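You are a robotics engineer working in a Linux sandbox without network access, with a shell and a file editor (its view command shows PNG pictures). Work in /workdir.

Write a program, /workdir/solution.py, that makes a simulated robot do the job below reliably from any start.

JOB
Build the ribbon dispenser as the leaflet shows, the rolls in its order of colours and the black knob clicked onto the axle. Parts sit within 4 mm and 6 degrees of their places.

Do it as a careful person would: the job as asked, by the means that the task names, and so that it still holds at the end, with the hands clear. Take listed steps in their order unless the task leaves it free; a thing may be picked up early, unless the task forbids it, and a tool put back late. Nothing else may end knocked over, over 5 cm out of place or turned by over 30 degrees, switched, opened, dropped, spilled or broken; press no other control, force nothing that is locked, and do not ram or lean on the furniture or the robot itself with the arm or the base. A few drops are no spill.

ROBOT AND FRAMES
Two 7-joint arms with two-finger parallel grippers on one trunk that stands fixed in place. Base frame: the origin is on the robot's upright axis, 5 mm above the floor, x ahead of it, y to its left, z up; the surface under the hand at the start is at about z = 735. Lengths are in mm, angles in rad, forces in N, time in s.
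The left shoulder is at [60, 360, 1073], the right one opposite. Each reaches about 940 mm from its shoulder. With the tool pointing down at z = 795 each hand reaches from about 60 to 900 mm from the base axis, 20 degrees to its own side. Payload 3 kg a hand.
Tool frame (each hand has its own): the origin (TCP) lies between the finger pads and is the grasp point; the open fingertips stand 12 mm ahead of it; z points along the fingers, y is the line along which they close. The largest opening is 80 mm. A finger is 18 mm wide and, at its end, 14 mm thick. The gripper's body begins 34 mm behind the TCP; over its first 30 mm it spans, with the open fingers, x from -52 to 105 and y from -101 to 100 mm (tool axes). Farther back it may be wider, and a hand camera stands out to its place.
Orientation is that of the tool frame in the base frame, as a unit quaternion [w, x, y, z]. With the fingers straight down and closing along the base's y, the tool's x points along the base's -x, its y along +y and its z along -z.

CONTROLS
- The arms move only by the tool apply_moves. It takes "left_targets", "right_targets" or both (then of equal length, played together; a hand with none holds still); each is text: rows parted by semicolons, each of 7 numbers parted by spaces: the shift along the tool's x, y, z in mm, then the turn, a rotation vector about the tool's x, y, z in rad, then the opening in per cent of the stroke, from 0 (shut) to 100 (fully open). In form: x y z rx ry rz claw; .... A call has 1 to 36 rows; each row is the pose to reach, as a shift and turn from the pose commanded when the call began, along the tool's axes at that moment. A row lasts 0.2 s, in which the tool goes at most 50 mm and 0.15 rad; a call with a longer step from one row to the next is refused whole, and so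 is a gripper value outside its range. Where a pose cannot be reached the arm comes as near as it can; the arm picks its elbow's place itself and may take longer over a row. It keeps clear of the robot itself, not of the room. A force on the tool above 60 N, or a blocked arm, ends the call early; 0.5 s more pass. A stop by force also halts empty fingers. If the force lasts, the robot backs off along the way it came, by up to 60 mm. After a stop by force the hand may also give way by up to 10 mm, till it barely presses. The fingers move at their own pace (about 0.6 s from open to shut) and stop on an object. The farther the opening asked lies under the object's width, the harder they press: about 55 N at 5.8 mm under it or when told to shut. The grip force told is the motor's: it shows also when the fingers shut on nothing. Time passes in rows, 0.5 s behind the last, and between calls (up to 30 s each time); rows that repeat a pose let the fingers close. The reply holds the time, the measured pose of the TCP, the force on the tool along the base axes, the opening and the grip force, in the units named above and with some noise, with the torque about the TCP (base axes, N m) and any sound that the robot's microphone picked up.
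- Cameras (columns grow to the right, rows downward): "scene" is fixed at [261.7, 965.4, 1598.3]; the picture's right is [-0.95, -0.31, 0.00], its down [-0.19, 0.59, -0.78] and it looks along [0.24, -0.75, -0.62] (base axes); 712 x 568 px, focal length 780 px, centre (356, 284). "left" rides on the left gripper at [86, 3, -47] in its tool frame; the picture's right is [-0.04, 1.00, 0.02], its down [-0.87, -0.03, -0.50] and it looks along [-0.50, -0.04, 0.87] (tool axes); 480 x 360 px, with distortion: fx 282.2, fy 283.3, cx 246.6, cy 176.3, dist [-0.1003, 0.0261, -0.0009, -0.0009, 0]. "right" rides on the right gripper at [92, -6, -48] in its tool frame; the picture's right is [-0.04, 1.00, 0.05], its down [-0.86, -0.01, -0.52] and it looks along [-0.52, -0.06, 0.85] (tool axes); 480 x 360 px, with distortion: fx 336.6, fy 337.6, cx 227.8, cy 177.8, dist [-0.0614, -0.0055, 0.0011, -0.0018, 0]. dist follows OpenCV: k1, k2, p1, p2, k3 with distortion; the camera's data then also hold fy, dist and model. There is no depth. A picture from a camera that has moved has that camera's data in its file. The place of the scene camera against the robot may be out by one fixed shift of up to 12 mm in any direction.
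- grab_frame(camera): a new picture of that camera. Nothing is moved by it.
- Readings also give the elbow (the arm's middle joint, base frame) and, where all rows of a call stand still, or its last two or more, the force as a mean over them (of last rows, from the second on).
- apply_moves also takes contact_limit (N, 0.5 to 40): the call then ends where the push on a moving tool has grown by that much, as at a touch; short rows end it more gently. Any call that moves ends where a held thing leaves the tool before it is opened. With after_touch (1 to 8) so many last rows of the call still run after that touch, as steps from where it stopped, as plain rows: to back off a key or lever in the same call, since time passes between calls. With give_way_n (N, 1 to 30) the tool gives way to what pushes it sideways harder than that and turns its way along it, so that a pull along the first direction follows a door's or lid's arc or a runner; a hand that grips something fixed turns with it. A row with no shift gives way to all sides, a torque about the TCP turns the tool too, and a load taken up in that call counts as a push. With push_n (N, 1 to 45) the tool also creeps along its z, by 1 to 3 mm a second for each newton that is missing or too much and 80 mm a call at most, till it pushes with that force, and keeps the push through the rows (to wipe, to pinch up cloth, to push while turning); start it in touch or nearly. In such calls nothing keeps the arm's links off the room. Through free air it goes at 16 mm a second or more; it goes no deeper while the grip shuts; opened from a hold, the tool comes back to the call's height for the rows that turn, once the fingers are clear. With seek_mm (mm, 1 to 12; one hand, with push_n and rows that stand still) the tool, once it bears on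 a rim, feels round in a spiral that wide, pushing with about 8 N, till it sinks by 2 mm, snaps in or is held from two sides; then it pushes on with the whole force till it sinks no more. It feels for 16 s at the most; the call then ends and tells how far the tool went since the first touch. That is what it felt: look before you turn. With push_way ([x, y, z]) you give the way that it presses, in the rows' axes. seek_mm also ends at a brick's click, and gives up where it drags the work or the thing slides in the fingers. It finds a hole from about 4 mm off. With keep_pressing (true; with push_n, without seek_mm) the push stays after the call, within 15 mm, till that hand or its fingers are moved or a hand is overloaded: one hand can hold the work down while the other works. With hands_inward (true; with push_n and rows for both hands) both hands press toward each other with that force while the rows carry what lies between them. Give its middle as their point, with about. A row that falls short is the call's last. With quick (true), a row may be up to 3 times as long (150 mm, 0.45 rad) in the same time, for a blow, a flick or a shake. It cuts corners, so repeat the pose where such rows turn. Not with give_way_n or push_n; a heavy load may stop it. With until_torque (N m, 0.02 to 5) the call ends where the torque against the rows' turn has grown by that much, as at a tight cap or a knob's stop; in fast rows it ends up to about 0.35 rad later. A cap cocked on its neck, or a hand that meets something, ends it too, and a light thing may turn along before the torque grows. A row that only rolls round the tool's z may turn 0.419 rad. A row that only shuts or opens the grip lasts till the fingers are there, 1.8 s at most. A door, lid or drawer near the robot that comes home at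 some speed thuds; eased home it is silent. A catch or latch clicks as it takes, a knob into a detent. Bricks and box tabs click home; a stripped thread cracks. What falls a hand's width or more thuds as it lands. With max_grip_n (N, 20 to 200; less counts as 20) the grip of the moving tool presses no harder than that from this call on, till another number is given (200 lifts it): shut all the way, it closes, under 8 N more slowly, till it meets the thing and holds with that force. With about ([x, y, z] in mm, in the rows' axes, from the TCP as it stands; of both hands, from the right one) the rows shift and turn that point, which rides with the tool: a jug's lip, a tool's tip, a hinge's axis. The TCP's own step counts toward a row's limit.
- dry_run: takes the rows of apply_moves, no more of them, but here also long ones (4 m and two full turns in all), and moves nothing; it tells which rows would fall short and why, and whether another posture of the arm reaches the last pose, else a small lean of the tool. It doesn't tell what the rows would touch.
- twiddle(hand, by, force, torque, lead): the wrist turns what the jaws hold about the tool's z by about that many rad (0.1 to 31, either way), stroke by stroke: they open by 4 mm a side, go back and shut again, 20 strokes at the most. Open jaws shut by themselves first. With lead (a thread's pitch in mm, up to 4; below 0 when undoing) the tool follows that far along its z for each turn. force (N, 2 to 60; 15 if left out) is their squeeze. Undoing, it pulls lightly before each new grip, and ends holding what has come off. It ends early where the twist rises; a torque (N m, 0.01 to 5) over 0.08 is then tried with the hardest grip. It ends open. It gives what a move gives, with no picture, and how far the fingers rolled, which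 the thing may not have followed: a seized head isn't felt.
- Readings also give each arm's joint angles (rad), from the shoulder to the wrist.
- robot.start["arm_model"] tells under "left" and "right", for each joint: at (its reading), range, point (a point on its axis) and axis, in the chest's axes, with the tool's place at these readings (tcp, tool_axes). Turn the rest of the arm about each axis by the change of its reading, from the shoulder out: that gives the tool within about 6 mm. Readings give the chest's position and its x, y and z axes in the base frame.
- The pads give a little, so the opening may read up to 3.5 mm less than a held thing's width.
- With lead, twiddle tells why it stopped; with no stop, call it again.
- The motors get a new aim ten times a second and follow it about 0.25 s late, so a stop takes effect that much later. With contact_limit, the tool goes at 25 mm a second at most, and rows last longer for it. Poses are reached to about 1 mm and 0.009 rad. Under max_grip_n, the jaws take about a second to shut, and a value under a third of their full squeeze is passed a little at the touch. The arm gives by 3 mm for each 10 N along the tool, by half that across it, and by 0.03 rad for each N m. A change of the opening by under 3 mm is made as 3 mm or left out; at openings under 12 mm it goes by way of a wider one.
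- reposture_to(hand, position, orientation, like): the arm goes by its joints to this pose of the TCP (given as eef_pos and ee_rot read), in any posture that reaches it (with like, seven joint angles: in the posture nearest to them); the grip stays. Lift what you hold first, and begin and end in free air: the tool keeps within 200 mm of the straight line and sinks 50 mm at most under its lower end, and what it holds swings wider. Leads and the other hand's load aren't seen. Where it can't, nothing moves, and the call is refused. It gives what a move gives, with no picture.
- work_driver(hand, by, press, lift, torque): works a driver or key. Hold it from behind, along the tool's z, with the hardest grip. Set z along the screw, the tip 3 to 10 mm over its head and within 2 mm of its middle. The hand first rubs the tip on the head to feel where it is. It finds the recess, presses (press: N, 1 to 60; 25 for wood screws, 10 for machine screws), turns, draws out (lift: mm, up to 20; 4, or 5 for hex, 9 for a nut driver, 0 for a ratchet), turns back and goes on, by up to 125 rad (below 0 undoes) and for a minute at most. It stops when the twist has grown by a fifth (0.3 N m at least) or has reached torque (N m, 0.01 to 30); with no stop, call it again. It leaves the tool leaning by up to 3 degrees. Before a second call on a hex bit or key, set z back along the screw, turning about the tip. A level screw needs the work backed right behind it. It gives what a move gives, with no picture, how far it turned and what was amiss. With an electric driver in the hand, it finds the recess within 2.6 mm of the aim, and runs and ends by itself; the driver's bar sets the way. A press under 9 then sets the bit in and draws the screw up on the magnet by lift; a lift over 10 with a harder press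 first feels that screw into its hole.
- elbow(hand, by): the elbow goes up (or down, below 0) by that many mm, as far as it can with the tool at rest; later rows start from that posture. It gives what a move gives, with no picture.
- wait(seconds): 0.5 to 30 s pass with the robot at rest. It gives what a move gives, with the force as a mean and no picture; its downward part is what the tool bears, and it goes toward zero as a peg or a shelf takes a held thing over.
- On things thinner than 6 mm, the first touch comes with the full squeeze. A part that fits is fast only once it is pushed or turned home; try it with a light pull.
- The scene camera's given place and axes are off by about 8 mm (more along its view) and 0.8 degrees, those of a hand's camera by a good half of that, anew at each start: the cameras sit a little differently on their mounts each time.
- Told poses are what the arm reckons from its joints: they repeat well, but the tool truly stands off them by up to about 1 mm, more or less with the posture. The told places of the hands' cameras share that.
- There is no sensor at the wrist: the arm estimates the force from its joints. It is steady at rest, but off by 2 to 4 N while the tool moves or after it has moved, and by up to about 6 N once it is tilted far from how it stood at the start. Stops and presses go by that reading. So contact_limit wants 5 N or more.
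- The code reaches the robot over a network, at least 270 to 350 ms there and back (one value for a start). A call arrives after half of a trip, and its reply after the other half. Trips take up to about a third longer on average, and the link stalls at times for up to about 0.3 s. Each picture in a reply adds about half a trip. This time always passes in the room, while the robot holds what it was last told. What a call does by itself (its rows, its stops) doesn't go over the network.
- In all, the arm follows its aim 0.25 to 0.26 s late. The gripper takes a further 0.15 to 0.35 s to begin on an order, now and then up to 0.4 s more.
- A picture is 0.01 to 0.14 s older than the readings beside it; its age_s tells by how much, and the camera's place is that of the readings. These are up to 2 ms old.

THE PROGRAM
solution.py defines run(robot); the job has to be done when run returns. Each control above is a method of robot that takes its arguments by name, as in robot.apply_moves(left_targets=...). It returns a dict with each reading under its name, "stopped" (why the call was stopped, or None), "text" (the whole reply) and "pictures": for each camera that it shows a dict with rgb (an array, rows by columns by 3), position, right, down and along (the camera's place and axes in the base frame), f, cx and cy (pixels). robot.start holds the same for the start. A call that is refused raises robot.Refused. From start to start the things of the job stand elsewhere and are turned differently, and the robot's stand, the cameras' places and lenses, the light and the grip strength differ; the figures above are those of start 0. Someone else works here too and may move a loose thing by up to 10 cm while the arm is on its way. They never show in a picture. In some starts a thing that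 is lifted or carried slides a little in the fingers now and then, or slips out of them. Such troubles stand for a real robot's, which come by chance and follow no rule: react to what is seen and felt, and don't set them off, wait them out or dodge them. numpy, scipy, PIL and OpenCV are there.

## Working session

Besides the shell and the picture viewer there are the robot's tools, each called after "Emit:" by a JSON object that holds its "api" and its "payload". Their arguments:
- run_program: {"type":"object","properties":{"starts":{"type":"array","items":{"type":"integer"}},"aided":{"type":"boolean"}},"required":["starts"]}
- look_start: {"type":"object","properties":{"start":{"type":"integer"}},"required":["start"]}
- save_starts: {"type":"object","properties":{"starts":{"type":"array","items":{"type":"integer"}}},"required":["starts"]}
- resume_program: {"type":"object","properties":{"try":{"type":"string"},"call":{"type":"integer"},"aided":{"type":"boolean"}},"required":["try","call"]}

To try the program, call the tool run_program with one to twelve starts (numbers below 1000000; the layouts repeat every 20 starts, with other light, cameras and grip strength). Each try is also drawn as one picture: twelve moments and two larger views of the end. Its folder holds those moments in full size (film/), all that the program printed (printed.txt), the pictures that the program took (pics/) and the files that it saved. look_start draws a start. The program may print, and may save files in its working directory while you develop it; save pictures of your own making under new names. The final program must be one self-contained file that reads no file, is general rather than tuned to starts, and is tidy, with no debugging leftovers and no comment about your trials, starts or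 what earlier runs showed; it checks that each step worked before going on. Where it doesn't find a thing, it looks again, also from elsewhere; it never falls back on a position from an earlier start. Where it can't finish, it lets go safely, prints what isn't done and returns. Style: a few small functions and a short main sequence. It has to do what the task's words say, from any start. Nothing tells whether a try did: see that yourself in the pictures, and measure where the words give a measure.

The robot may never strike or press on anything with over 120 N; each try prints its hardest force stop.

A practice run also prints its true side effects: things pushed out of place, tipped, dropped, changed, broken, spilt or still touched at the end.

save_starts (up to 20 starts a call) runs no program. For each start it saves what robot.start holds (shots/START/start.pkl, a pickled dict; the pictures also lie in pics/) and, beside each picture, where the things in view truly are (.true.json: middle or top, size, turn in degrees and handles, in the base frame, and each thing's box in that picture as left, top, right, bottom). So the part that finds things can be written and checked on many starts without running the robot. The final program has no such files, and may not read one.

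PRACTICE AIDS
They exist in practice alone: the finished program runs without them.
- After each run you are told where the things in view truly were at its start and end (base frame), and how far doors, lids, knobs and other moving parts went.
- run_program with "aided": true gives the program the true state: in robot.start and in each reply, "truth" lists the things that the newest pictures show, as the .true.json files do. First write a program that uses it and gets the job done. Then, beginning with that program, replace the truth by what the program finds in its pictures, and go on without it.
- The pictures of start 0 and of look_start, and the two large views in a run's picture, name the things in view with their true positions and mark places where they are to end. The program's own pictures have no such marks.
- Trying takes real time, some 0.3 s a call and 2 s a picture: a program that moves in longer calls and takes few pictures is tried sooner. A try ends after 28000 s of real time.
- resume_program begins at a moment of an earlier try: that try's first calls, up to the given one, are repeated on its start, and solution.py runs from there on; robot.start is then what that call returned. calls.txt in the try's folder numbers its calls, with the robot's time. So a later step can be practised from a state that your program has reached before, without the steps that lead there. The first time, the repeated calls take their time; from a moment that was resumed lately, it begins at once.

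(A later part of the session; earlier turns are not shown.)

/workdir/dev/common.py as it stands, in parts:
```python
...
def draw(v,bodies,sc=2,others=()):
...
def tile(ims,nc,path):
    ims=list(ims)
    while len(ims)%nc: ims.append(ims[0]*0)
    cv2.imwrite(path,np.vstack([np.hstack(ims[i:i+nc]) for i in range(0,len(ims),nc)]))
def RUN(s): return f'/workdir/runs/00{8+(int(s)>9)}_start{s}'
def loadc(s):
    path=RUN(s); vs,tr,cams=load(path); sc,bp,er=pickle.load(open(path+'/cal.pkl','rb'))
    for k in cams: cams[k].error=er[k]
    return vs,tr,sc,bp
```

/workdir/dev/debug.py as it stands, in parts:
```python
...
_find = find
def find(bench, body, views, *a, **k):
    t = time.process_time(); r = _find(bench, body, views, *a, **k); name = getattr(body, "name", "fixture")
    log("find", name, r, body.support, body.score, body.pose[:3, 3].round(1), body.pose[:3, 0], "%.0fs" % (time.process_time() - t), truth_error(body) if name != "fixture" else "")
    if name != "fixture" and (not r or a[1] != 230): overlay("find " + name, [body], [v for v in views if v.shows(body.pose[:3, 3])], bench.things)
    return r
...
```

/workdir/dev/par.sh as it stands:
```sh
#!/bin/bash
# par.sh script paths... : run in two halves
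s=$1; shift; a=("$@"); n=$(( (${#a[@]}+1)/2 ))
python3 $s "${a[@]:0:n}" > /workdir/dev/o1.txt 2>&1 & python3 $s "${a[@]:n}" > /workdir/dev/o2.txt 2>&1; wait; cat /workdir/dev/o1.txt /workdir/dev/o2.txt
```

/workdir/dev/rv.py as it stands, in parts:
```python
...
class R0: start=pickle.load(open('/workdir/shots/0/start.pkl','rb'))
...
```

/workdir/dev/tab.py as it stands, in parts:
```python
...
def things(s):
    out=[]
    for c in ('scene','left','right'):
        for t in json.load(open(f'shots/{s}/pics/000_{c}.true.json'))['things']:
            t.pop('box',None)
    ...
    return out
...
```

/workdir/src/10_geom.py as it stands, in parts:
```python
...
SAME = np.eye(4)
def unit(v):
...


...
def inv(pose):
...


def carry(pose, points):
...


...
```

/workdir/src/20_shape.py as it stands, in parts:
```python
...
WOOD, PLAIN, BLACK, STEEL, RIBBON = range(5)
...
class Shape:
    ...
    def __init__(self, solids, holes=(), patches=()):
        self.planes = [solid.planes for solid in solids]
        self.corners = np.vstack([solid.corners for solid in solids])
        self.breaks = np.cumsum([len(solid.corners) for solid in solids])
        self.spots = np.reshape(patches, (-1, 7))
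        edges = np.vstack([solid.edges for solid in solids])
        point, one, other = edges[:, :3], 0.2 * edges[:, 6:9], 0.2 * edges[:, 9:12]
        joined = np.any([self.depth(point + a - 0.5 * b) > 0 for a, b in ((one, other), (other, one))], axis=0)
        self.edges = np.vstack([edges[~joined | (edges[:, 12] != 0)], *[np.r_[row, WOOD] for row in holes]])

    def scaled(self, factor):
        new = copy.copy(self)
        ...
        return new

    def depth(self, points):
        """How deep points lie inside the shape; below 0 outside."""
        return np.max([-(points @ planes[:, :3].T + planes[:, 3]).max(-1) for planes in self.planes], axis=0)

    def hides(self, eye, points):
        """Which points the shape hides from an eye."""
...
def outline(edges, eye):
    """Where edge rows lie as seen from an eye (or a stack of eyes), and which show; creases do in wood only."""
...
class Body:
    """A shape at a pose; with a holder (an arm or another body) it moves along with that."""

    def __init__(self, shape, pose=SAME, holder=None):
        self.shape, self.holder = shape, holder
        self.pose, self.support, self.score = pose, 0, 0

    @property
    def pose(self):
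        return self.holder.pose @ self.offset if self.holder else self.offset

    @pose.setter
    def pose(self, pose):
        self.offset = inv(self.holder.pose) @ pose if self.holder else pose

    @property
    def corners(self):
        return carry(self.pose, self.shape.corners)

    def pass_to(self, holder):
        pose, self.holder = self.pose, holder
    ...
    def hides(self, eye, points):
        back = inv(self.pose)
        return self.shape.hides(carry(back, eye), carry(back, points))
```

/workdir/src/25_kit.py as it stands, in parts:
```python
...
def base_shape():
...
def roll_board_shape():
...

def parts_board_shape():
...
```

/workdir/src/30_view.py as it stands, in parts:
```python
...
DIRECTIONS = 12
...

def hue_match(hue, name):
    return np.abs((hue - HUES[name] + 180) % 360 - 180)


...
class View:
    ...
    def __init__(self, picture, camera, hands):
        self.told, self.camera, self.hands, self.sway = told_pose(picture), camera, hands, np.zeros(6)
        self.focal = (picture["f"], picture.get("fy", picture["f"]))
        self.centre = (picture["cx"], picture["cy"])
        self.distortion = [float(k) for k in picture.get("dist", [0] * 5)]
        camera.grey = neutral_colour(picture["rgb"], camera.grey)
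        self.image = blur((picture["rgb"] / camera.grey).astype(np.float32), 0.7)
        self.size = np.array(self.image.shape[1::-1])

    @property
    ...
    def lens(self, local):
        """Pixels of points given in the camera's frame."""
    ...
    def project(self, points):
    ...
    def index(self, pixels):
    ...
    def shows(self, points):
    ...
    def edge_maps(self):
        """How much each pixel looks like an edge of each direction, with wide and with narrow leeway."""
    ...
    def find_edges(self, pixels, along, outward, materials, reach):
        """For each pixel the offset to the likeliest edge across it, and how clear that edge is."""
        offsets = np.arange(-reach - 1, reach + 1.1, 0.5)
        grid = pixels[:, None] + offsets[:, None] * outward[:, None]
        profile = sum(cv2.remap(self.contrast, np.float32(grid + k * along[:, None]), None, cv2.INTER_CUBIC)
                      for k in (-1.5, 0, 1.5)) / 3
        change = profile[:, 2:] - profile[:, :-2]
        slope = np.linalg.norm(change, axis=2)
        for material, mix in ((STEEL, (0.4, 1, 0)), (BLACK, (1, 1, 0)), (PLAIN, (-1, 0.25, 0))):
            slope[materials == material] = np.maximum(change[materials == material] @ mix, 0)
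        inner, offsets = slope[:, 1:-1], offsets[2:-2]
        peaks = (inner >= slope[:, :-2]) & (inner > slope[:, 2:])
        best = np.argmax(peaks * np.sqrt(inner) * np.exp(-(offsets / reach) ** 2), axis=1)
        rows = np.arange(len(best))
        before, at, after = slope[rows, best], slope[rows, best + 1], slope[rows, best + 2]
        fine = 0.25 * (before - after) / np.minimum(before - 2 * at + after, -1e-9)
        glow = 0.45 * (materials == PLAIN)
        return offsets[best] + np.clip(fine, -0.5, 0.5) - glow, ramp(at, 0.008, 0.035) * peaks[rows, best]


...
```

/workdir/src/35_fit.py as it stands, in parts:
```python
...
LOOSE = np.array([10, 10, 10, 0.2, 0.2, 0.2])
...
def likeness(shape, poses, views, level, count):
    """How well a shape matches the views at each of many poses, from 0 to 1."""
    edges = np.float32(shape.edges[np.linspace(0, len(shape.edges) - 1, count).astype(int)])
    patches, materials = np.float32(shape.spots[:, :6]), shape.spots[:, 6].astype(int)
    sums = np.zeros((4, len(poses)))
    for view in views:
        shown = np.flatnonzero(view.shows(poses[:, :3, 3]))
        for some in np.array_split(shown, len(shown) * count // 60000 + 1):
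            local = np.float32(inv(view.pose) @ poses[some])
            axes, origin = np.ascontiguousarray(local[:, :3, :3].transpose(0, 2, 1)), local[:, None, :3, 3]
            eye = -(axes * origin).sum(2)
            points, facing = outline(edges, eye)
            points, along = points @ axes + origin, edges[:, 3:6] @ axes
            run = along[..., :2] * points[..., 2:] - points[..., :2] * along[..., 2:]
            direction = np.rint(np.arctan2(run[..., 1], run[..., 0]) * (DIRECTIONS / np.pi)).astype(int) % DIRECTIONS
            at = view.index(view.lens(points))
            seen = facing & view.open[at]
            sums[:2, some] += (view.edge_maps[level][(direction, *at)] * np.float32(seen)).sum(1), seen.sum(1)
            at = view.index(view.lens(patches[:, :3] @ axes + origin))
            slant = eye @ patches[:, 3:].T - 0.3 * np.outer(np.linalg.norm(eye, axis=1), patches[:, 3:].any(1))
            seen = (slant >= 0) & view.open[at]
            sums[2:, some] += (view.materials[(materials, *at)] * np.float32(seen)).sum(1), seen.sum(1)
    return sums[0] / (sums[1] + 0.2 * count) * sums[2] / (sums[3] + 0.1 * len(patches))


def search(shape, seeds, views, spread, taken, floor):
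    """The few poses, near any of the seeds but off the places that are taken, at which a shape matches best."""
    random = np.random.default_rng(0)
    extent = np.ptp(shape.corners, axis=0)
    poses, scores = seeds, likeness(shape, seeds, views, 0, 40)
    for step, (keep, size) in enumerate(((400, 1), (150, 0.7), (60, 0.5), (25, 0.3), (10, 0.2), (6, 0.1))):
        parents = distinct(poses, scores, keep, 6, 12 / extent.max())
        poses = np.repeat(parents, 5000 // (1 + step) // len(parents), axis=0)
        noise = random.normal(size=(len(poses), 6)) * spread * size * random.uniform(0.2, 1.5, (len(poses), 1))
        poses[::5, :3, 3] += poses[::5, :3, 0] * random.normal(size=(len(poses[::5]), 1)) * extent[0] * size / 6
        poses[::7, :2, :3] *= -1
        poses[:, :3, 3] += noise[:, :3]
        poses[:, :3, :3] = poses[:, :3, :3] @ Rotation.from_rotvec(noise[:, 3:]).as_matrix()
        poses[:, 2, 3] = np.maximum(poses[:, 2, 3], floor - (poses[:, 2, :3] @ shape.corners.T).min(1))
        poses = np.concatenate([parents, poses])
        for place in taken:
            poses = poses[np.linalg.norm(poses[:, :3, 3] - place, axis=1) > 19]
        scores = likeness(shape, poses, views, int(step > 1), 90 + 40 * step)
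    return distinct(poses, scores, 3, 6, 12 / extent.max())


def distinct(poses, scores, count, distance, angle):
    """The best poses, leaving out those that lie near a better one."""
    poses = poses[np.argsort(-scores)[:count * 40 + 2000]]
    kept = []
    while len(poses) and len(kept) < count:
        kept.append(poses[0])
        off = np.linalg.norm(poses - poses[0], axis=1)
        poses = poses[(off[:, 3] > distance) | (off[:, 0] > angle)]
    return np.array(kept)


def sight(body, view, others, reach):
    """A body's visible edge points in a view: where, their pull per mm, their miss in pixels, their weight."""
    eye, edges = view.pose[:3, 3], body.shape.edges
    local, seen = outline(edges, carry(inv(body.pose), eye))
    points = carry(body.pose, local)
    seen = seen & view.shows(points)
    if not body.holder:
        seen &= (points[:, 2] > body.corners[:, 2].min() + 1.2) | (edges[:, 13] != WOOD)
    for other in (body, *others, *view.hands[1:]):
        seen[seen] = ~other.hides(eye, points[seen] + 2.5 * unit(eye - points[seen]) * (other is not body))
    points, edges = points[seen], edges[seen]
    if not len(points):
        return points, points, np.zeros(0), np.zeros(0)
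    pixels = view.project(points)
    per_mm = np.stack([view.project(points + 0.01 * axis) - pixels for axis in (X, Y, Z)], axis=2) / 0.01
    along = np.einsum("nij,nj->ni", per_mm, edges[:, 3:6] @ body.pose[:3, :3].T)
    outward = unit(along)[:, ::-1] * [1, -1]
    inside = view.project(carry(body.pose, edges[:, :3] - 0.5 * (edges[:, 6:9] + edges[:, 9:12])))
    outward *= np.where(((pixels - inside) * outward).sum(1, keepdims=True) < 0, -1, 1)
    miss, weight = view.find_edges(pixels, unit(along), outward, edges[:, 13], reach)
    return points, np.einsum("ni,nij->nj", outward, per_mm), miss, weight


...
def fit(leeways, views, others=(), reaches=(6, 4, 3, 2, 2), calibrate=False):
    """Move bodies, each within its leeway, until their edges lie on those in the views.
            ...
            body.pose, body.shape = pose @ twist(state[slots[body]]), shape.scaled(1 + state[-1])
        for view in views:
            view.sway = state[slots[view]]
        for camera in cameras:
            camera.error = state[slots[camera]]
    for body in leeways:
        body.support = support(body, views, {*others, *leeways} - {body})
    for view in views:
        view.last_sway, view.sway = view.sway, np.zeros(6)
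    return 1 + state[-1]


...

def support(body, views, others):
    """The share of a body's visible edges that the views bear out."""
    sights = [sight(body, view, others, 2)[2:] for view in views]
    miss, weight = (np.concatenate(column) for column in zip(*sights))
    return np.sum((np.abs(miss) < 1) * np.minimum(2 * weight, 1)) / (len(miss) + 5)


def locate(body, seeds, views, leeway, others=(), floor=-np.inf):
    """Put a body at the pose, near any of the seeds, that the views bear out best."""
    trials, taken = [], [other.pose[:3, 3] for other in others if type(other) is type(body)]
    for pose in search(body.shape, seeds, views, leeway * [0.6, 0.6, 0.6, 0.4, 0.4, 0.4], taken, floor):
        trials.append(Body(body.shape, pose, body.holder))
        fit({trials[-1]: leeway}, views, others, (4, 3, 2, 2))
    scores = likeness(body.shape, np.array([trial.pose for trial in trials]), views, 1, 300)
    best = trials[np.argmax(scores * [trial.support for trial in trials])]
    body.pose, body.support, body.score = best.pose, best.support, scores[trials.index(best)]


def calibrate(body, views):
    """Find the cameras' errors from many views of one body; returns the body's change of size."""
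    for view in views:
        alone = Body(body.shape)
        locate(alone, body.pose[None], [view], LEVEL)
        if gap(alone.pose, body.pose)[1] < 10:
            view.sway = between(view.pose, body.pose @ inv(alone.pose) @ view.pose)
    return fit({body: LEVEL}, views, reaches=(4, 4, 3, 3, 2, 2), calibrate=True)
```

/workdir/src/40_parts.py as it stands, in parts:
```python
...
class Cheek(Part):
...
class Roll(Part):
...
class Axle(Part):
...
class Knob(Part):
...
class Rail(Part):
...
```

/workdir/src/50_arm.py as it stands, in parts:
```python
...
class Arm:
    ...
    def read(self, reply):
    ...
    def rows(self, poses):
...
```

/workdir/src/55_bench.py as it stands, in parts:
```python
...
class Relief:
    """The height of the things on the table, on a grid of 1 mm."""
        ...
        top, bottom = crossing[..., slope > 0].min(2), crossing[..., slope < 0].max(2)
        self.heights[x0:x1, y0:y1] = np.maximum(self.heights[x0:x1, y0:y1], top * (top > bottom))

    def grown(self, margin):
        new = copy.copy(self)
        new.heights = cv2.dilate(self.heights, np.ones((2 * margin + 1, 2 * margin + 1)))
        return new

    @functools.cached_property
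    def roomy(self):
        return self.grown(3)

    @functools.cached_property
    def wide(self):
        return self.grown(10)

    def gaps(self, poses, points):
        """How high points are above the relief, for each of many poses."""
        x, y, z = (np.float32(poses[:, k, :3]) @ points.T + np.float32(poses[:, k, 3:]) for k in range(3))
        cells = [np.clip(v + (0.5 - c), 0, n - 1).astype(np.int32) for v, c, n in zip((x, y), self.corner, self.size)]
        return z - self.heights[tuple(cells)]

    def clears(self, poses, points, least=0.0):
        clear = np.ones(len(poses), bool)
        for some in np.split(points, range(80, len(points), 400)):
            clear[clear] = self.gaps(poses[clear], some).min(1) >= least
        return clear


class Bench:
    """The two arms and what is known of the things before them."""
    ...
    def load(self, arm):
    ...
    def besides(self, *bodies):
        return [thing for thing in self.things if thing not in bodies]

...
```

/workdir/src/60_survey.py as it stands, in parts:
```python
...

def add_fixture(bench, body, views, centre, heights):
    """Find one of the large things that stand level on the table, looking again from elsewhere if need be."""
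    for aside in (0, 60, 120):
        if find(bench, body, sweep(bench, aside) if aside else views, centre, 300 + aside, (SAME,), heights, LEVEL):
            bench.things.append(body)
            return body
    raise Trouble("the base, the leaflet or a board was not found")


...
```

View /tmp/a.png

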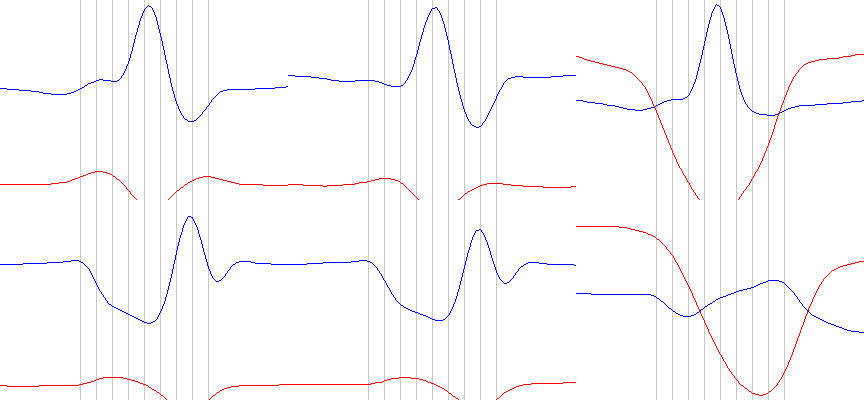

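```bash
cd /workdir && python3 - <<'E'
def sub(p,a,b,c=1):
    s=open(p).read(); assert s.count(a)>=1,(p,a); open(p,'w').write(s.replace(a,b) if c==0 else s.replace(a,b,c))
def cut(p,a,b,new):
    s=open(p).read(); i=s.index(a); j=s.index(b,i+1) if b else len(s); open(p,'w').write(s[:i]+new+s[j:])
open('dev/ed.py','w').write('''
def sub(p,a,b,c=1):
    p=__import__('glob').glob(f'/workdir/src/{p}*')[0] if '/' not in p else p
    s=open(p).read(); assert s.count(a)>=1,(p,a); open(p,'w').write(s.replace(a,b) if c==0 else s.replace(a,b,c))
def cut(p,a,b,new):
    p=__import__('glob').glob(f'/workdir/src/{p}*')[0] if '/' not in p else p
    s=open(p).read(); i=s.index(a); j=s.index(b,i+1) if b else len(s); open(p,'w').write(s[:i]+new+s[j:])
''')
exec(open('dev/ed.py').read())
sub('20','''*[np.r_[row, WOOD] for row in holes]])
''','''*[np.r_[row, WOOD] for row in holes]])
        self.clarity = 1 - 0.35 * np.mean(self.edges[:, 13] == STEEL)
''')
sub('20','''    def depth(self, points):
        """How deep''','''    def samples(self, count):
        return np.float32(self.edges[np.linspace(0, len(self.edges) - 1, count).astype(int)])

    def depth(self, points):
        """How deep''')
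sub('30','''        self.size = np.array(self.image.shape[1::-1])
''','''        self.size, self.explained = np.array(self.image.shape[1::-1]), np.zeros(self.image.shape[:2], bool)
''')
sub('30','''    @functools.cached_property
    def open(self):''','''    def visible(self, body, others):
        """The edge points of a body that nothing hides, and their edge rows."""
        eye = self.pose[:3, 3]
        local, seen = outline(body.shape.edges, carry(inv(body.pose), eye))
        points = carry(body.pose, local)
        seen = seen & self.shows(points)
        for other in {body, *others, *self.hands[1:]}:
            seen[seen] = ~other.hides(eye, points[seen] + 2.5 * unit(eye - points[seen]) * (other is not body))
        return points[seen], body.shape.edges[seen]

    def explain(self, bodies):
        """Note which edges belong to known bodies, so that a search passes them over."""
        marks = np.zeros(self.open.shape, np.uint8)
        for body in bodies:
            marks[self.index(self.project(self.visible(body, bodies)[0]))] = 1
        self.explained = cv2.dilate(marks, np.ones((5, 5))) > 0

    @functools.cached_property
    def open(self):''')
sub('30','''        for material, mix in ((STEEL, (0.4, 1, 0)), (BLACK, (1, 1, 0)), (PLAIN, (-1, 0.25, 0))):
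''','''        change[materials == STEEL] = np.maximum(change[materials == STEEL], 0)
        for material, mix in ((STEEL, (0.6, 1, 0)), (BLACK, (1, 1, 0)), (PLAIN, (-1, 0.25, 0))):
''')
sub('35','''    edges = np.float32(shape.edges[np.linspace(0, len(shape.edges) - 1, count).astype(int)])
    patches, materials = np.float32''','''    edges, patches, materials = shape.samples(count), np.float32''')
sub('35','''            sums[:2, some] += (view.edge_maps[level][(direction, *at)] * np.float32(seen)).sum(1), seen.sum(1)
''','''            fresh = np.float32(seen & ~view.explained[at])
            sums[:2, some] += (view.edge_maps[level][(direction, *at)] * fresh).sum(1), (seen + fresh).sum(1) / 2
''')
cut('35','def search(','def distinct(','''def search(shape, seeds, views, spread, ground):
    """The few poses, near any of the seeds and on the ground if one is given, at which a shape matches best."""
    random = np.random.default_rng(0)
    extent = np.ptp(shape.corners, axis=0)
    poses, scores = seeds, likeness(shape, seeds, views, 0, 40)
    for step, (keep, size) in enumerate(((400, 1), (150, 0.7), (60, 0.5), (25, 0.3), (10, 0.2), (6, 0.1))):
        parents = distinct(poses, scores, keep, 6, 12 / extent.max())
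        poses = np.repeat(parents, 5000 // (1 + step) // len(parents), axis=0)
        noise = random.normal(size=(len(poses), 6)) * spread * size * random.uniform(0.2, 1.5, (len(poses), 1))
        noise[::5, 0] *= max(1, extent[0] / 35)
        poses[:, :3, 3] += np.einsum("nij,nj->ni", poses[:, :3, :3], noise[:, :3])
        poses[:, :3, :3] = poses[:, :3, :3] @ Rotation.from_rotvec(noise[:, 3:]).as_matrix()
        poses = np.concatenate([parents, poses])
        if ground:
            poses[len(parents)::7, :2, :3] *= -1
            poses[:, 2, 3] -= ground.misfit(poses, shape, 1 + 10 * size)
        scores = likeness(shape, poses, views, int(step > 1), 90 + 40 * step)
    return distinct(poses, scores, 3, 6, 12 / extent.max())


''')
cut('35','''    eye, edges = view.pose[:3, 3], body.shape.edges''','''    if not len(points):''','''    points, edges = view.visible(body, others)
    off_the_ground = (points[:, 2] > body.corners[:, 2].min() + 1.2) | (edges[:, 13] != WOOD) | body.held
    points, edges = points[off_the_ground], edges[off_the_ground]
''')
cut('35','def support(','def calibrate(','''def support(body, views, others):
    """The share of a body's visible edges that the views bear out."""
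    _, pull, miss, weight = (np.concatenate(column) for column in zip(*[sight(body, v, others, 2.5) for v in views]))
    near = np.abs(miss) < np.maximum(1, 0.5 * np.linalg.norm(pull, axis=1))
    return np.sum(near * np.minimum(2 * weight, 1)) / (len(miss) + 5) / body.shape.clarity


def locate(body, seeds, views, leeway, others=(), ground=None):
    """Put a body at the pose, near any of the seeds, that the views bear out best."""
    trials = []
    for body.pose in search(body.shape, seeds, views, leeway * [0.6, 0.6, 0.6, 0.4, 0.4, 0.4], ground):
        fit({body: leeway}, views, others, (4, 3, 2, 2))
        score = likeness(body.shape, body.pose[None], views, 1, 300)[0]
        possible = not (ground and ground.misfit(body.pose[None], body.shape, 3.5)[0])
        trials.append((body.pose, body.support, score * possible))
    body.pose, body.support, body.score = max(trials, key=lambda trial: trial[1] * trial[2])


''')
sub('35','view.last_sway, view.sway = view.sway, np.zeros(6)','view.sway = np.zeros(6)')
sub('20','''    @property
    def corners(self):''','''    @property
    def held(self):
        return isinstance(self.holder, Arm)

    @property
    def corners(self):''')
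sub('20','''        back = inv(self.pose)
        return self.shape.hides(''','''        back = inv(self.pose)
        return self.shape.hides(''')
sub('55','''    def gaps(self, poses, points):''','''    @functools.cached_property
    def lean(self):
        return self.grown(-3)

    def gaps(self, poses, points):''')
sub('55','''        new.heights = cv2.dilate(self.heights, np.ones((2 * margin + 1, 2 * margin + 1)))''','''        new.heights = (cv2.dilate if margin > 0 else cv2.erode)(self.heights, np.ones([2 * abs(margin) + 1] * 2))''')
sub('55','''    def clears(self''','''    def misfit(self, poses, shape, slack):
        """By how much more than the slack a shape would float above the relief or, below 0, be sunk in it."""
        points = np.vstack([shape.samples(50)[:, :3], shape.samples(9)[:, :3] / 4])
        sunk = np.minimum(self.lean.gaps(poses, points).min(1) + slack, 0)
        return sunk + np.maximum(self.roomy.gaps(poses, points).min(1) - slack - 10, 0)

    def clears(self''')
sub('55','''        return [thing for thing in self.things if thing not in bodies]''','''        return [thing for thing in self.things if thing not in bodies and thing.holder not in filter(None, bodies)]''')
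cut('60','def find(','def add_fixture(','''def find(bench, body, views, centre, radius, rests=(SAME,), heights=(0, 6, 6, 12)):
    """Search the views for a body that lies within a radius of a point; true if the match is sound."""
    count, random = int(np.clip(0.7 * radius ** 2 * len(rests), 3000, 150000)), np.random.default_rng(0)
    ground = Relief(bench.besides(body), bench.table + min(heights))
    seeds = np.array(rests)[random.integers(len(rests), size=count)]
    seeds[:, :3, :3] = Rotation.from_rotvec(random.uniform(0, 2 * np.pi, (count, 1)) * Z).as_matrix() @ seeds[:, :3, :3]
    seeds[:, :2, 3] = centre[:2] + random.uniform(-radius, radius, (count, 2))
    seeds[:, 2, 3] = bench.table + random.choice(heights, count) - (seeds[:, 2, :3] @ body.shape.corners.T).min(1)
    seeds[:, 2, 3] -= ground.misfit(seeds, body.shape, 11)
    for view in views:
        view.explain(bench.besides(body))
    locate(body, seeds, views, body.leeway, bench.things, ground)
    return body.support > 0.6 and body.score > 0.15


''')
E
cat > dev/t5.py <<'E'
exec(open('/workdir/dev/rv.py').read())
for s in sys.argv[1:]:
    vs,tr,sc,bp=loadc(s); z=bp[2,3]; B=Bench(R0); B.table=z
    sv=[v for v in vs if v.tag=='survey']; ps=pickle.load(open(RUN(s)+'/things.pkl','rb'))
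    B.things=[Body(sh.scaled(sc),p) for sh,p in zip((base_shape(),roll_board_shape(),parts_board_shape()),ps)]; out=f'{s}: '
    L=[sv[i] for i in (0,1,2,4)]; R=[sv[i] for i in (5,6,7,9)]; t00=time.time()
    for b in [Roll(sc,k,k) for k in range(6)]+[Cheek(sc,-1),Cheek(sc,1),Knob(sc),Rail(sc),Axle(sc)]:
        roll=isinstance(b,Roll); b.leeway=LOOSE
        ok=find(B,b,L if roll else R,B.things[2-roll].pose[:3,3],230,b.rests[:1]); B.things.append(b)
        t=min((t for t in tr if b.name.split()[-1] in t['name']),key=lambda t:np.linalg.norm(b.pose[:3,3]-t['centre'])); 
        e=np.linalg.norm(b.pose[:3,3]+5.5*isinstance(b,Cheek)*Z-t['centre'])
        if e<9: tr.remove(t)
        if not roll or e>3.5 or not ok or b.score<.22: out+=f"{b.name.split()[-1]} {e:.1f} {b.support:.2f} {b.score:.2f}{'  !!!' if e>3.5 else ''}{'' if ok else ' NO'}| "
    print(out,f'{time.time()-t00:.0f}s',flush=True); pickle.dump([b.pose for b in B.things],open(RUN(s)+'/things2.pkl','wb'))
E
timeout 570 dev/par.sh dev/t5.py 1 4 11 0 2 16 19 14 3 8
```

```text
1: roll 1.8 0.76 0.21| roll 3.9 0.65 0.26  !!!| roll 249.9 0.44 0.25  !!! NO| roll 0.3 0.76 0.17| roll 0.3 0.75 0.20| cheek 228.1 0.54 0.33  !!! NO| cheek 1.4 0.86 0.33| knob 0.4 0.97 0.49| rail 1.1 0.87 0.44| axle 1.0 0.89 0.66|  37s
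4: roll 0.7 0.85 0.15| roll 1.3 0.83 0.21| roll 1.1 0.73 0.14 NO| roll 1.5 0.74 0.21| roll 1.6 0.82 0.19| cheek 87.6 0.62 0.42  !!!| cheek 207.8 0.72 0.24  !!!| knob 0.9 0.96 0.63| rail 0.4 0.99 0.68| axle 253.7 0.56 0.40  !!! NO|  33s
11: roll 2.1 0.82 0.14 NO| roll 0.8 0.83 0.19| roll 254.3 0.50 0.16  !!! NO| roll 0.7 0.75 0.16| roll 4.3 0.67 0.24  !!!| roll 1.2 0.83 0.18| cheek 1.4 0.86 0.30| cheek 188.8 0.64 0.20  !!!| knob 1.3 0.89 0.60| rail 1.4 0.97 0.29| axle 4.0 1.01 0.54  !!!|  35s
0: roll 3.5 0.62 0.15| roll 1.0 0.72 0.17| roll 0.9 0.71 0.22| cheek 0.9 0.89 0.34| cheek 222.1 0.70 0.30  !!!| knob 0.7 0.97 0.45| rail 131.7 0.48 0.30  !!! NO| axle 157.0 0.34 0.35  !!! NO|  33s
2: roll 3.5 0.63 0.26  !!!| roll 1.7 0.71 0.20| roll 2.7 0.72 0.18| cheek 142.7 0.54 0.33  !!! NO| cheek 241.3 0.38 0.23  !!! NO| knob 0.7 0.93 0.56| rail 143.0 0.54 0.29  !!! NO| axle 356.2 1.01 0.00  !!! NO|  30s
16: roll 1.4 0.65 0.21| roll 0.5 0.85 0.18| roll 0.5 0.81 0.21| cheek 0.6 0.94 0.51| cheek 185.6 0.53 0.27  !!! NO| knob 0.6 0.97 0.74| rail 0.7 0.88 0.00 NO| axle 1.1 1.03 0.60|  36s
19: roll 1.9 0.71 0.19| roll 1.4 0.66 0.19| roll 0.6 0.82 0.17| roll 2.6 0.73 0.12 NO| roll 0.8 0.82 0.19| cheek 0.8 0.76 0.38| cheek 187.3 0.63 0.28  !!!| knob 2.2 0.91 0.54| rail 0.7 0.90 0.62| axle 302.8 1.02 0.00  !!! NO|  35s
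14: roll 3.9 0.67 0.20  !!!| roll 0.5 0.70 0.17| roll 0.3 0.76 0.15 NO| roll 2.0 0.77 0.21| roll 0.9 0.71 0.20| roll 0.5 0.73 0.20| cheek 210.2 0.58 0.39  !!! NO| cheek 233.1 0.55 0.33  !!! NO| knob 1.2 0.93 0.51| rail 0.4 0.96 0.00 NO| axle 313.8 0.89 0.48  !!!|  34s
3: roll 0.7 0.74 0.16| roll 0.8 0.71 0.19| roll 250.9 0.43 0.16  !!! NO| roll 0.9 0.80 0.13 NO| roll 0.7 0.75 0.22| cheek 0.5 0.87 0.35| cheek 154.3 0.51 0.31  !!! NO| knob 0.7 0.97 0.65| rail 0.5 0.86 0.60| axle 1.3 0.81 0.61|  35s
8: roll 1.1 0.76 0.20| roll 0.7 0.87 0.19| roll 3.8 0.68 0.24  !!!| cheek 1.6 0.92 0.46| cheek 166.0 0.66 0.00  !!! NO| knob 0.5 0.97 0.51| rail 1.1 0.86 0.66| axle 1.2 0.92 0.64|  32s
```

```bash
cd /workdir && cat > /tmp/a.py <<'E'
exec(open('/workdir/dev/rv.py').read())
ims=[]
for s in (14,2):
    vs,tr,sc,bp=loadc(s); sv=[v for v in vs if v.tag=='survey']; ps=pickle.load(open(RUN(s)+'/things2.pkl','rb'))
    T=[Body(sh.scaled(sc)) for sh in (base_shape(),roll_board_shape(),parts_board_shape())]+[Roll(sc,k,k) for k in range(6)]+[Cheek(sc,-1),Cheek(sc,1),Knob(sc),Rail(sc),Axle(sc)]
    for t,p in zip(T,ps): t.pose=p
    print([t.pose[:3,3] for t in T[:3]+T[9:]])
    v=sv[6]; ims.append(draw(v,T[9:],1.5)); v.explain(T[:3]); ims.append(cv2.resize(np.uint8(v.rgb[...,::-1]*(1-.6*v.explained[...,None])),None,fx=1.5,fy=1.5)[::-1,::-1])
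tile(ims,2,'/tmp/a.jpg')
E
python3 /tmp/a.py
```

```text
[array([784.52, -56.37, 742.56]), array([754.8 , 225.62, 743.46]), array([ 775.21, -429.23,  743.06]), array([ 651.8 , -461.84,  785.51]), array([ 640.97, -417.23,  847.3 ]), array([ 877.63, -546.97,  755.57]), array([ 669.82, -446.66,  762.23]), array([ 977.19, -210.56,  753.11])]
[array([710.55, 158.39, 749.07]), array([690.56, 412.43, 749.38]), array([ 717.76, -223.93,  749.09]), array([ 922.22, -122.11,  790.32]), array([ 584.31, -136.99,  793.36]), array([ 806.2 , -172.99,  762.3 ]), array([ 707.51, -229.62,  767.01]), array([935.79,  45.58, 750.36])]
```

View /tmp/a.jpg

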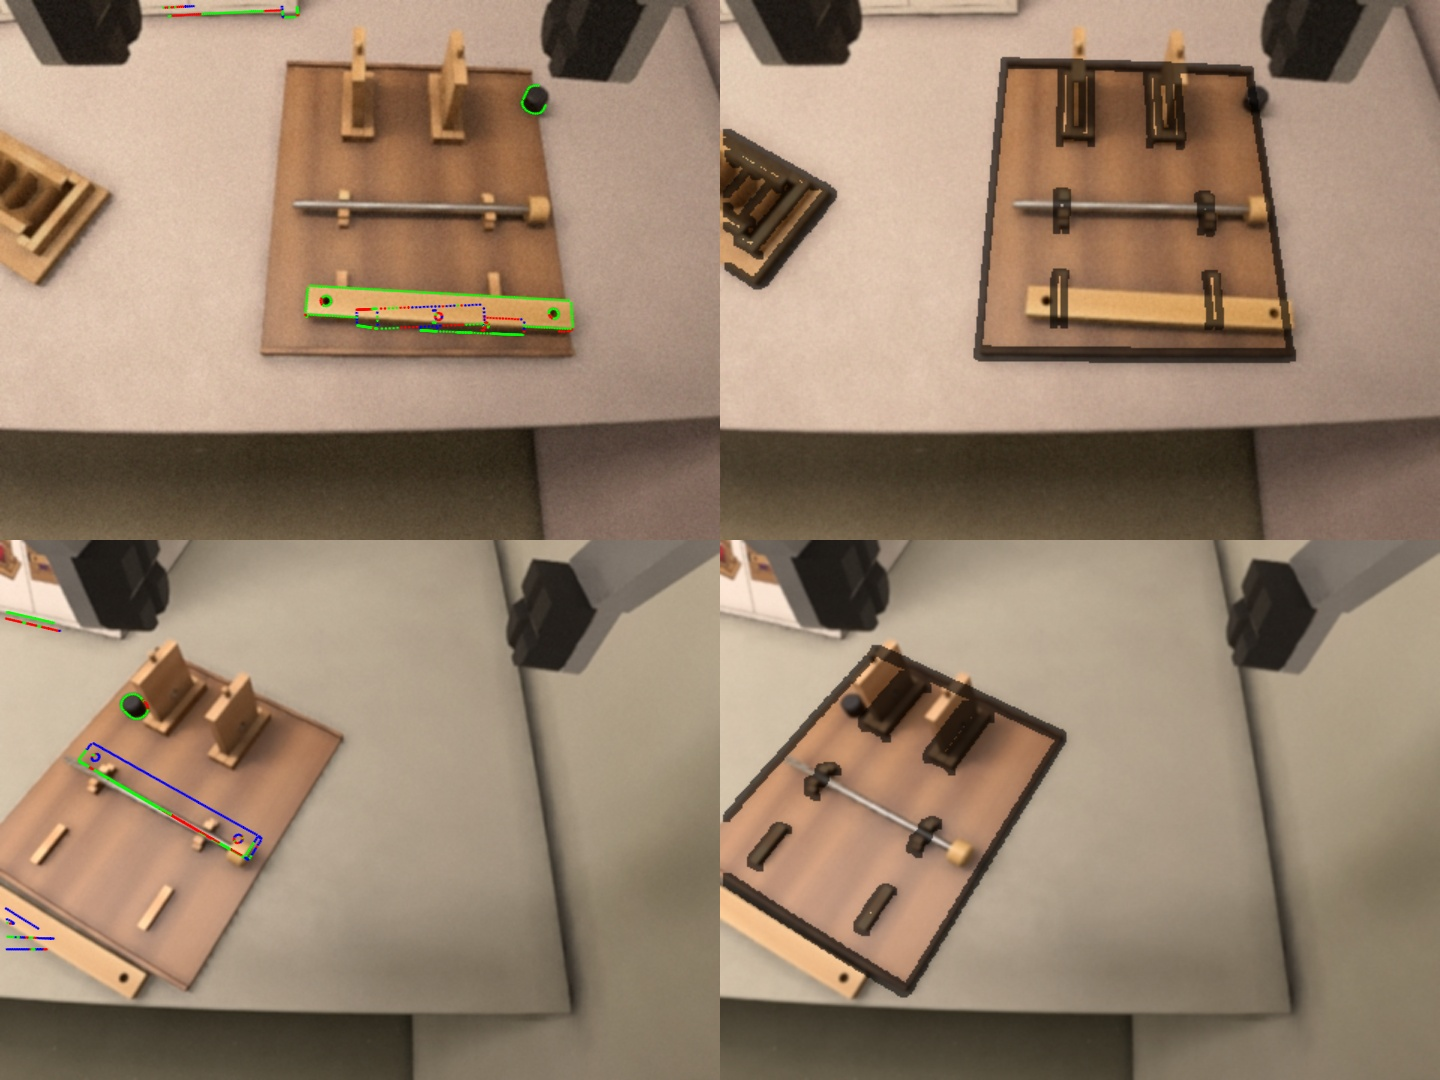

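```bash
cd /workdir && python3 - <<'E'
exec(open('dev/ed.py').read())
cut('30','    def explain(','    @functools.cached_property','''    def explain(self, bodies):
        """Note which edges belong to known bodies, so that a search passes them over."""
        marks = np.zeros(self.explained.shape, np.uint8)
        for body in bodies:
            points, edges = self.visible(body, bodies)
            pixels = self.project(points)
            run = self.project(points + edges[:, 3:6] @ body.pose[:3, :3].T) - pixels
            marks[((direction_of(run) + np.c_[-1:2]) % DIRECTIONS, *self.index(pixels))] = 1
        self.explained = np.array([cv2.dilate(layer, np.ones((3, 3))) > 0 for layer in marks])

''')
sub('30','''        self.size, self.explained = np.array(self.image.shape[1::-1]), np.zeros(self.image.shape[:2], bool)
''','''        self.size = np.array(self.image.shape[1::-1])
        self.explained = np.zeros((DIRECTIONS, *self.image.shape[:2]), bool)
''')
sub('30','''def hue_match(''','''def direction_of(run):
    return np.rint(np.arctan2(run[..., 1], run[..., 0]) * (DIRECTIONS / np.pi)).astype(int) % DIRECTIONS


def hue_match(''')
cut('35','''            run = along''','''            at = view.index(view.lens(points))''','''            direction = direction_of(along[..., :2] * points[..., 2:] - points[..., :2] * along[..., 2:])
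''')
cut('35','def search(','def sight(','''def search(shape, seeds, views, spread, ground):
    """The few poses, near any of the seeds and on the ground if one is given, at which a shape matches best."""
    random = np.random.default_rng(0)
    extent = np.ptp(shape.corners, axis=0)
    poses, scores = seeds, likeness(shape, seeds, views, 0, 40)
    for step, (keep, size) in enumerate(((400, 1), (150, 0.7), (60, 0.5), (30, 0.3), (15, 0.2), (8, 0.1))):
        parents = distinct(poses, scores, keep, extent.max())
        poses = np.repeat(parents, 5000 // (1 + step) // len(parents), axis=0)
        noise = random.normal(size=(len(poses), 6)) * spread * size * random.uniform(0.2, 1.5, (len(poses), 1))
        noise[::5, 0] *= max(1, extent[0] / 35)
        if ground:
            noise[::2, 3:] = poses[::2, 2, :3] * noise[::2, 5:]
            poses[::7, :2, :3] *= -1
        poses[:, :3, 3] += np.einsum("nij,nj->ni", poses[:, :3, :3], noise[:, :3])
        poses[:, :3, :3] = poses[:, :3, :3] @ Rotation.from_rotvec(noise[:, 3:]).as_matrix()
        poses = np.concatenate([parents, poses])
        poses[:, 2, 3] -= ground.misfit(poses, shape, 2 + 10 * size) if ground else 0
        scores = likeness(shape, poses, views, int(step > 1), 90 + 40 * step)
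    return distinct(poses, scores, 4, extent.max())


def distinct(poses, scores, count, extent):
    """The best poses, leaving out those next to a better one and not taking too many from one place."""
    best = np.argsort(-scores)[:count * 20 + 2000]
    poses, scores, kept = poses[best], scores[best] + 1e-9, []
    while len(kept) < count and scores.any():
        kept.append(poses[np.argmax(scores)])
        turned, apart = np.linalg.norm(poses[:, :3, ::3] - kept[-1][:3, ::3], axis=1).T
        scores = scores * ((apart > 6) | (turned * extent > 12)) * np.exp(-1.2 / count * (apart < 25 + extent / 2))
    return np.array(kept)


''')
E
sed -i 's/\[Cheek(sc,-1),Cheek(sc,1),Knob(sc),Rail(sc),Axle(sc)\]/[Rail(sc),Knob(sc),Axle(sc),Cheek(sc,-1),Cheek(sc,1)]/' dev/t5.py /tmp/a.py
sed -i "s|^    L=\[sv|    B.things.append(Body(leaflet_shape(),pickle.load(open(RUN(s)+'/leaf.pkl','rb'))))\n    L=[sv|; s/for b in B.things\],open/for b in B.things[:3]+B.things[4:]],open/" dev/t5.py
timeout 570 dev/par.sh dev/t5.py 1 4 11 0 2 16 19 14 3 8
```

```text
Traceback (most recent call last):
  File "/workdir/dev/t5.py", line 10, in <module>
    ok=find(B,b,L if roll else R,B.things[2-roll].pose[:3,3],230,b.rests[:1]); B.things.append(b)
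  File "/workdir/src/60_survey.py", line 30, in find
    locate(body, seeds, views, body.leeway, bench.things, ground)
    ~~~~~~^^^^^^^^^^^^^^^^^^^^^^^^^^^^^^^^^^^^^^^^^^^^^^^^^^^^^^^
  File "/workdir/src/35_fit.py", line 142, in locate
    for body.pose in search(body.shape, seeds, views, leeway * [0.6, 0.6, 0.6, 0.4, 0.4, 0.4], ground):
                     ~~~~~~^^^^^^^^^^^^^^^^^^^^^^^^^^^^^^^^^^^^^^^^^^^^^^^^^^^^^^^^^^^^^^^^^^^^^^^^^^^
  File "/workdir/src/35_fit.py", line 37, in search
    poses, scores = seeds, likeness(shape, seeds, views, 0, 40)
                           ~~~~~~~~^^^^^^^^^^^^^^^^^^^^^^^^^^^^
  File "/workdir/src/35_fit.py", line 24, in likeness
    fresh = np.float32(seen & ~view.explained[at])
                               ~~~~~~~~~~~~~~^^^^
IndexError: index 294 is out of bounds for axis 0 with size 12
Traceback (most recent call last):
  File "/workdir/dev/t5.py", line 10, in <module>
    ok=find(B,b,L if roll else R,B.things[2-roll].pose[:3,3],230,b.rests[:1]); B.things.append(b)
  File "/workdir/src/60_survey.py", line 30, in find
    locate(body, seeds, views, body.leeway, bench.things, ground)
    ~~~~~~^^^^^^^^^^^^^^^^^^^^^^^^^^^^^^^^^^^^^^^^^^^^^^^^^^^^^^^
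  File "/workdir/src/35_fit.py", line 142, in locate
    for body.pose in search(body.shape, seeds, views, leeway * [0.6, 0.6, 0.6, 0.4, 0.4, 0.4], ground):
                     ~~~~~~^^^^^^^^^^^^^^^^^^^^^^^^^^^^^^^^^^^^^^^^^^^^^^^^^^^^^^^^^^^^^^^^^^^^^^^^^^^
  File "/workdir/src/35_fit.py", line 37, in search
    poses, scores = seeds, likeness(shape, seeds, views, 0, 40)
                           ~~~~~~~~^^^^^^^^^^^^^^^^^^^^^^^^^^^^
  File "/workdir/src/35_fit.py", line 24, in likeness
    fresh = np.float32(seen & ~view.explained[at])
                               ~~~~~~~~~~~~~~^^^^
IndexError: index 254 is out of bounds for axis 0 with size 12
```

```bash
cd /workdir && python3 - <<'E'
exec(open('dev/ed.py').read())
sub('35','~view.explained[at]','~view.explained[(direction, *at)]')
E
sed -i 's/b.score<.22/b.score<.17/' dev/t5.py
timeout 570 dev/par.sh dev/t5.py 1 4 11 0 2 16 19 14 3 8 2>&1 | cut -c1-250
```

```text
1: roll 2.5 0.59 0.30 NO| rail 1.1 0.87 0.52| knob 0.3 0.97 0.49| axle 1.0 0.89 0.67| cheek 1.4 0.86 0.42| cheek 1.6 0.87 0.36|  33s
4: rail 0.4 0.99 0.69| knob 1.1 0.96 0.63| axle 0.8 1.01 0.62| cheek 0.9 0.89 0.32| cheek 3.1 0.89 0.30|  32s
11: roll 4.3 0.67 0.34  !!!| rail 1.4 0.97 0.31| knob 3.8 0.92 0.58  !!!| axle 4.0 0.99 0.58  !!!| cheek 1.5 0.86 0.32| cheek 182.7 0.65 0.14  !!! NO|  30s
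0: rail 2.7 0.91 0.55| knob 0.7 0.97 0.45| axle 0.9 0.90 0.66| cheek 0.9 0.89 0.50| cheek 0.8 0.84 0.44|  32s
2: rail 0.3 0.93 0.52| knob 0.5 0.93 0.57| axle 3.2 1.05 0.67| cheek 0.7 0.87 0.39| cheek 0.8 0.83 0.36|  30s
16: rail 1.9 0.77 0.49| knob 0.7 0.97 0.74| axle 0.8 1.05 0.61| cheek 0.6 0.94 0.57| cheek 1.6 0.83 0.31|  30s
19: rail 0.8 0.90 0.71| knob 2.1 0.89 0.55| axle 1.4 1.10 0.68| cheek 0.5 0.90 0.44| cheek 0.8 0.76 0.44|  31s
14: roll 3.9 0.66 0.27  !!!| rail 0.5 0.97 0.69| knob 1.1 0.92 0.60| axle 3.2 0.80 0.61| cheek 0.7 0.87 0.30| cheek 0.6 0.74 0.30|  29s
3: rail 0.5 0.86 0.64| knob 0.7 0.97 0.67| axle 1.3 0.81 0.62| cheek 0.6 0.91 0.46| cheek 0.6 0.87 0.48|  33s
8: roll 3.8 0.69 0.36  !!!| rail 1.1 0.86 0.69| knob 0.5 0.97 0.52| axle 1.3 0.95 0.65| cheek 1.6 0.92 0.56| cheek 1.1 0.91 0.44|  32s
```

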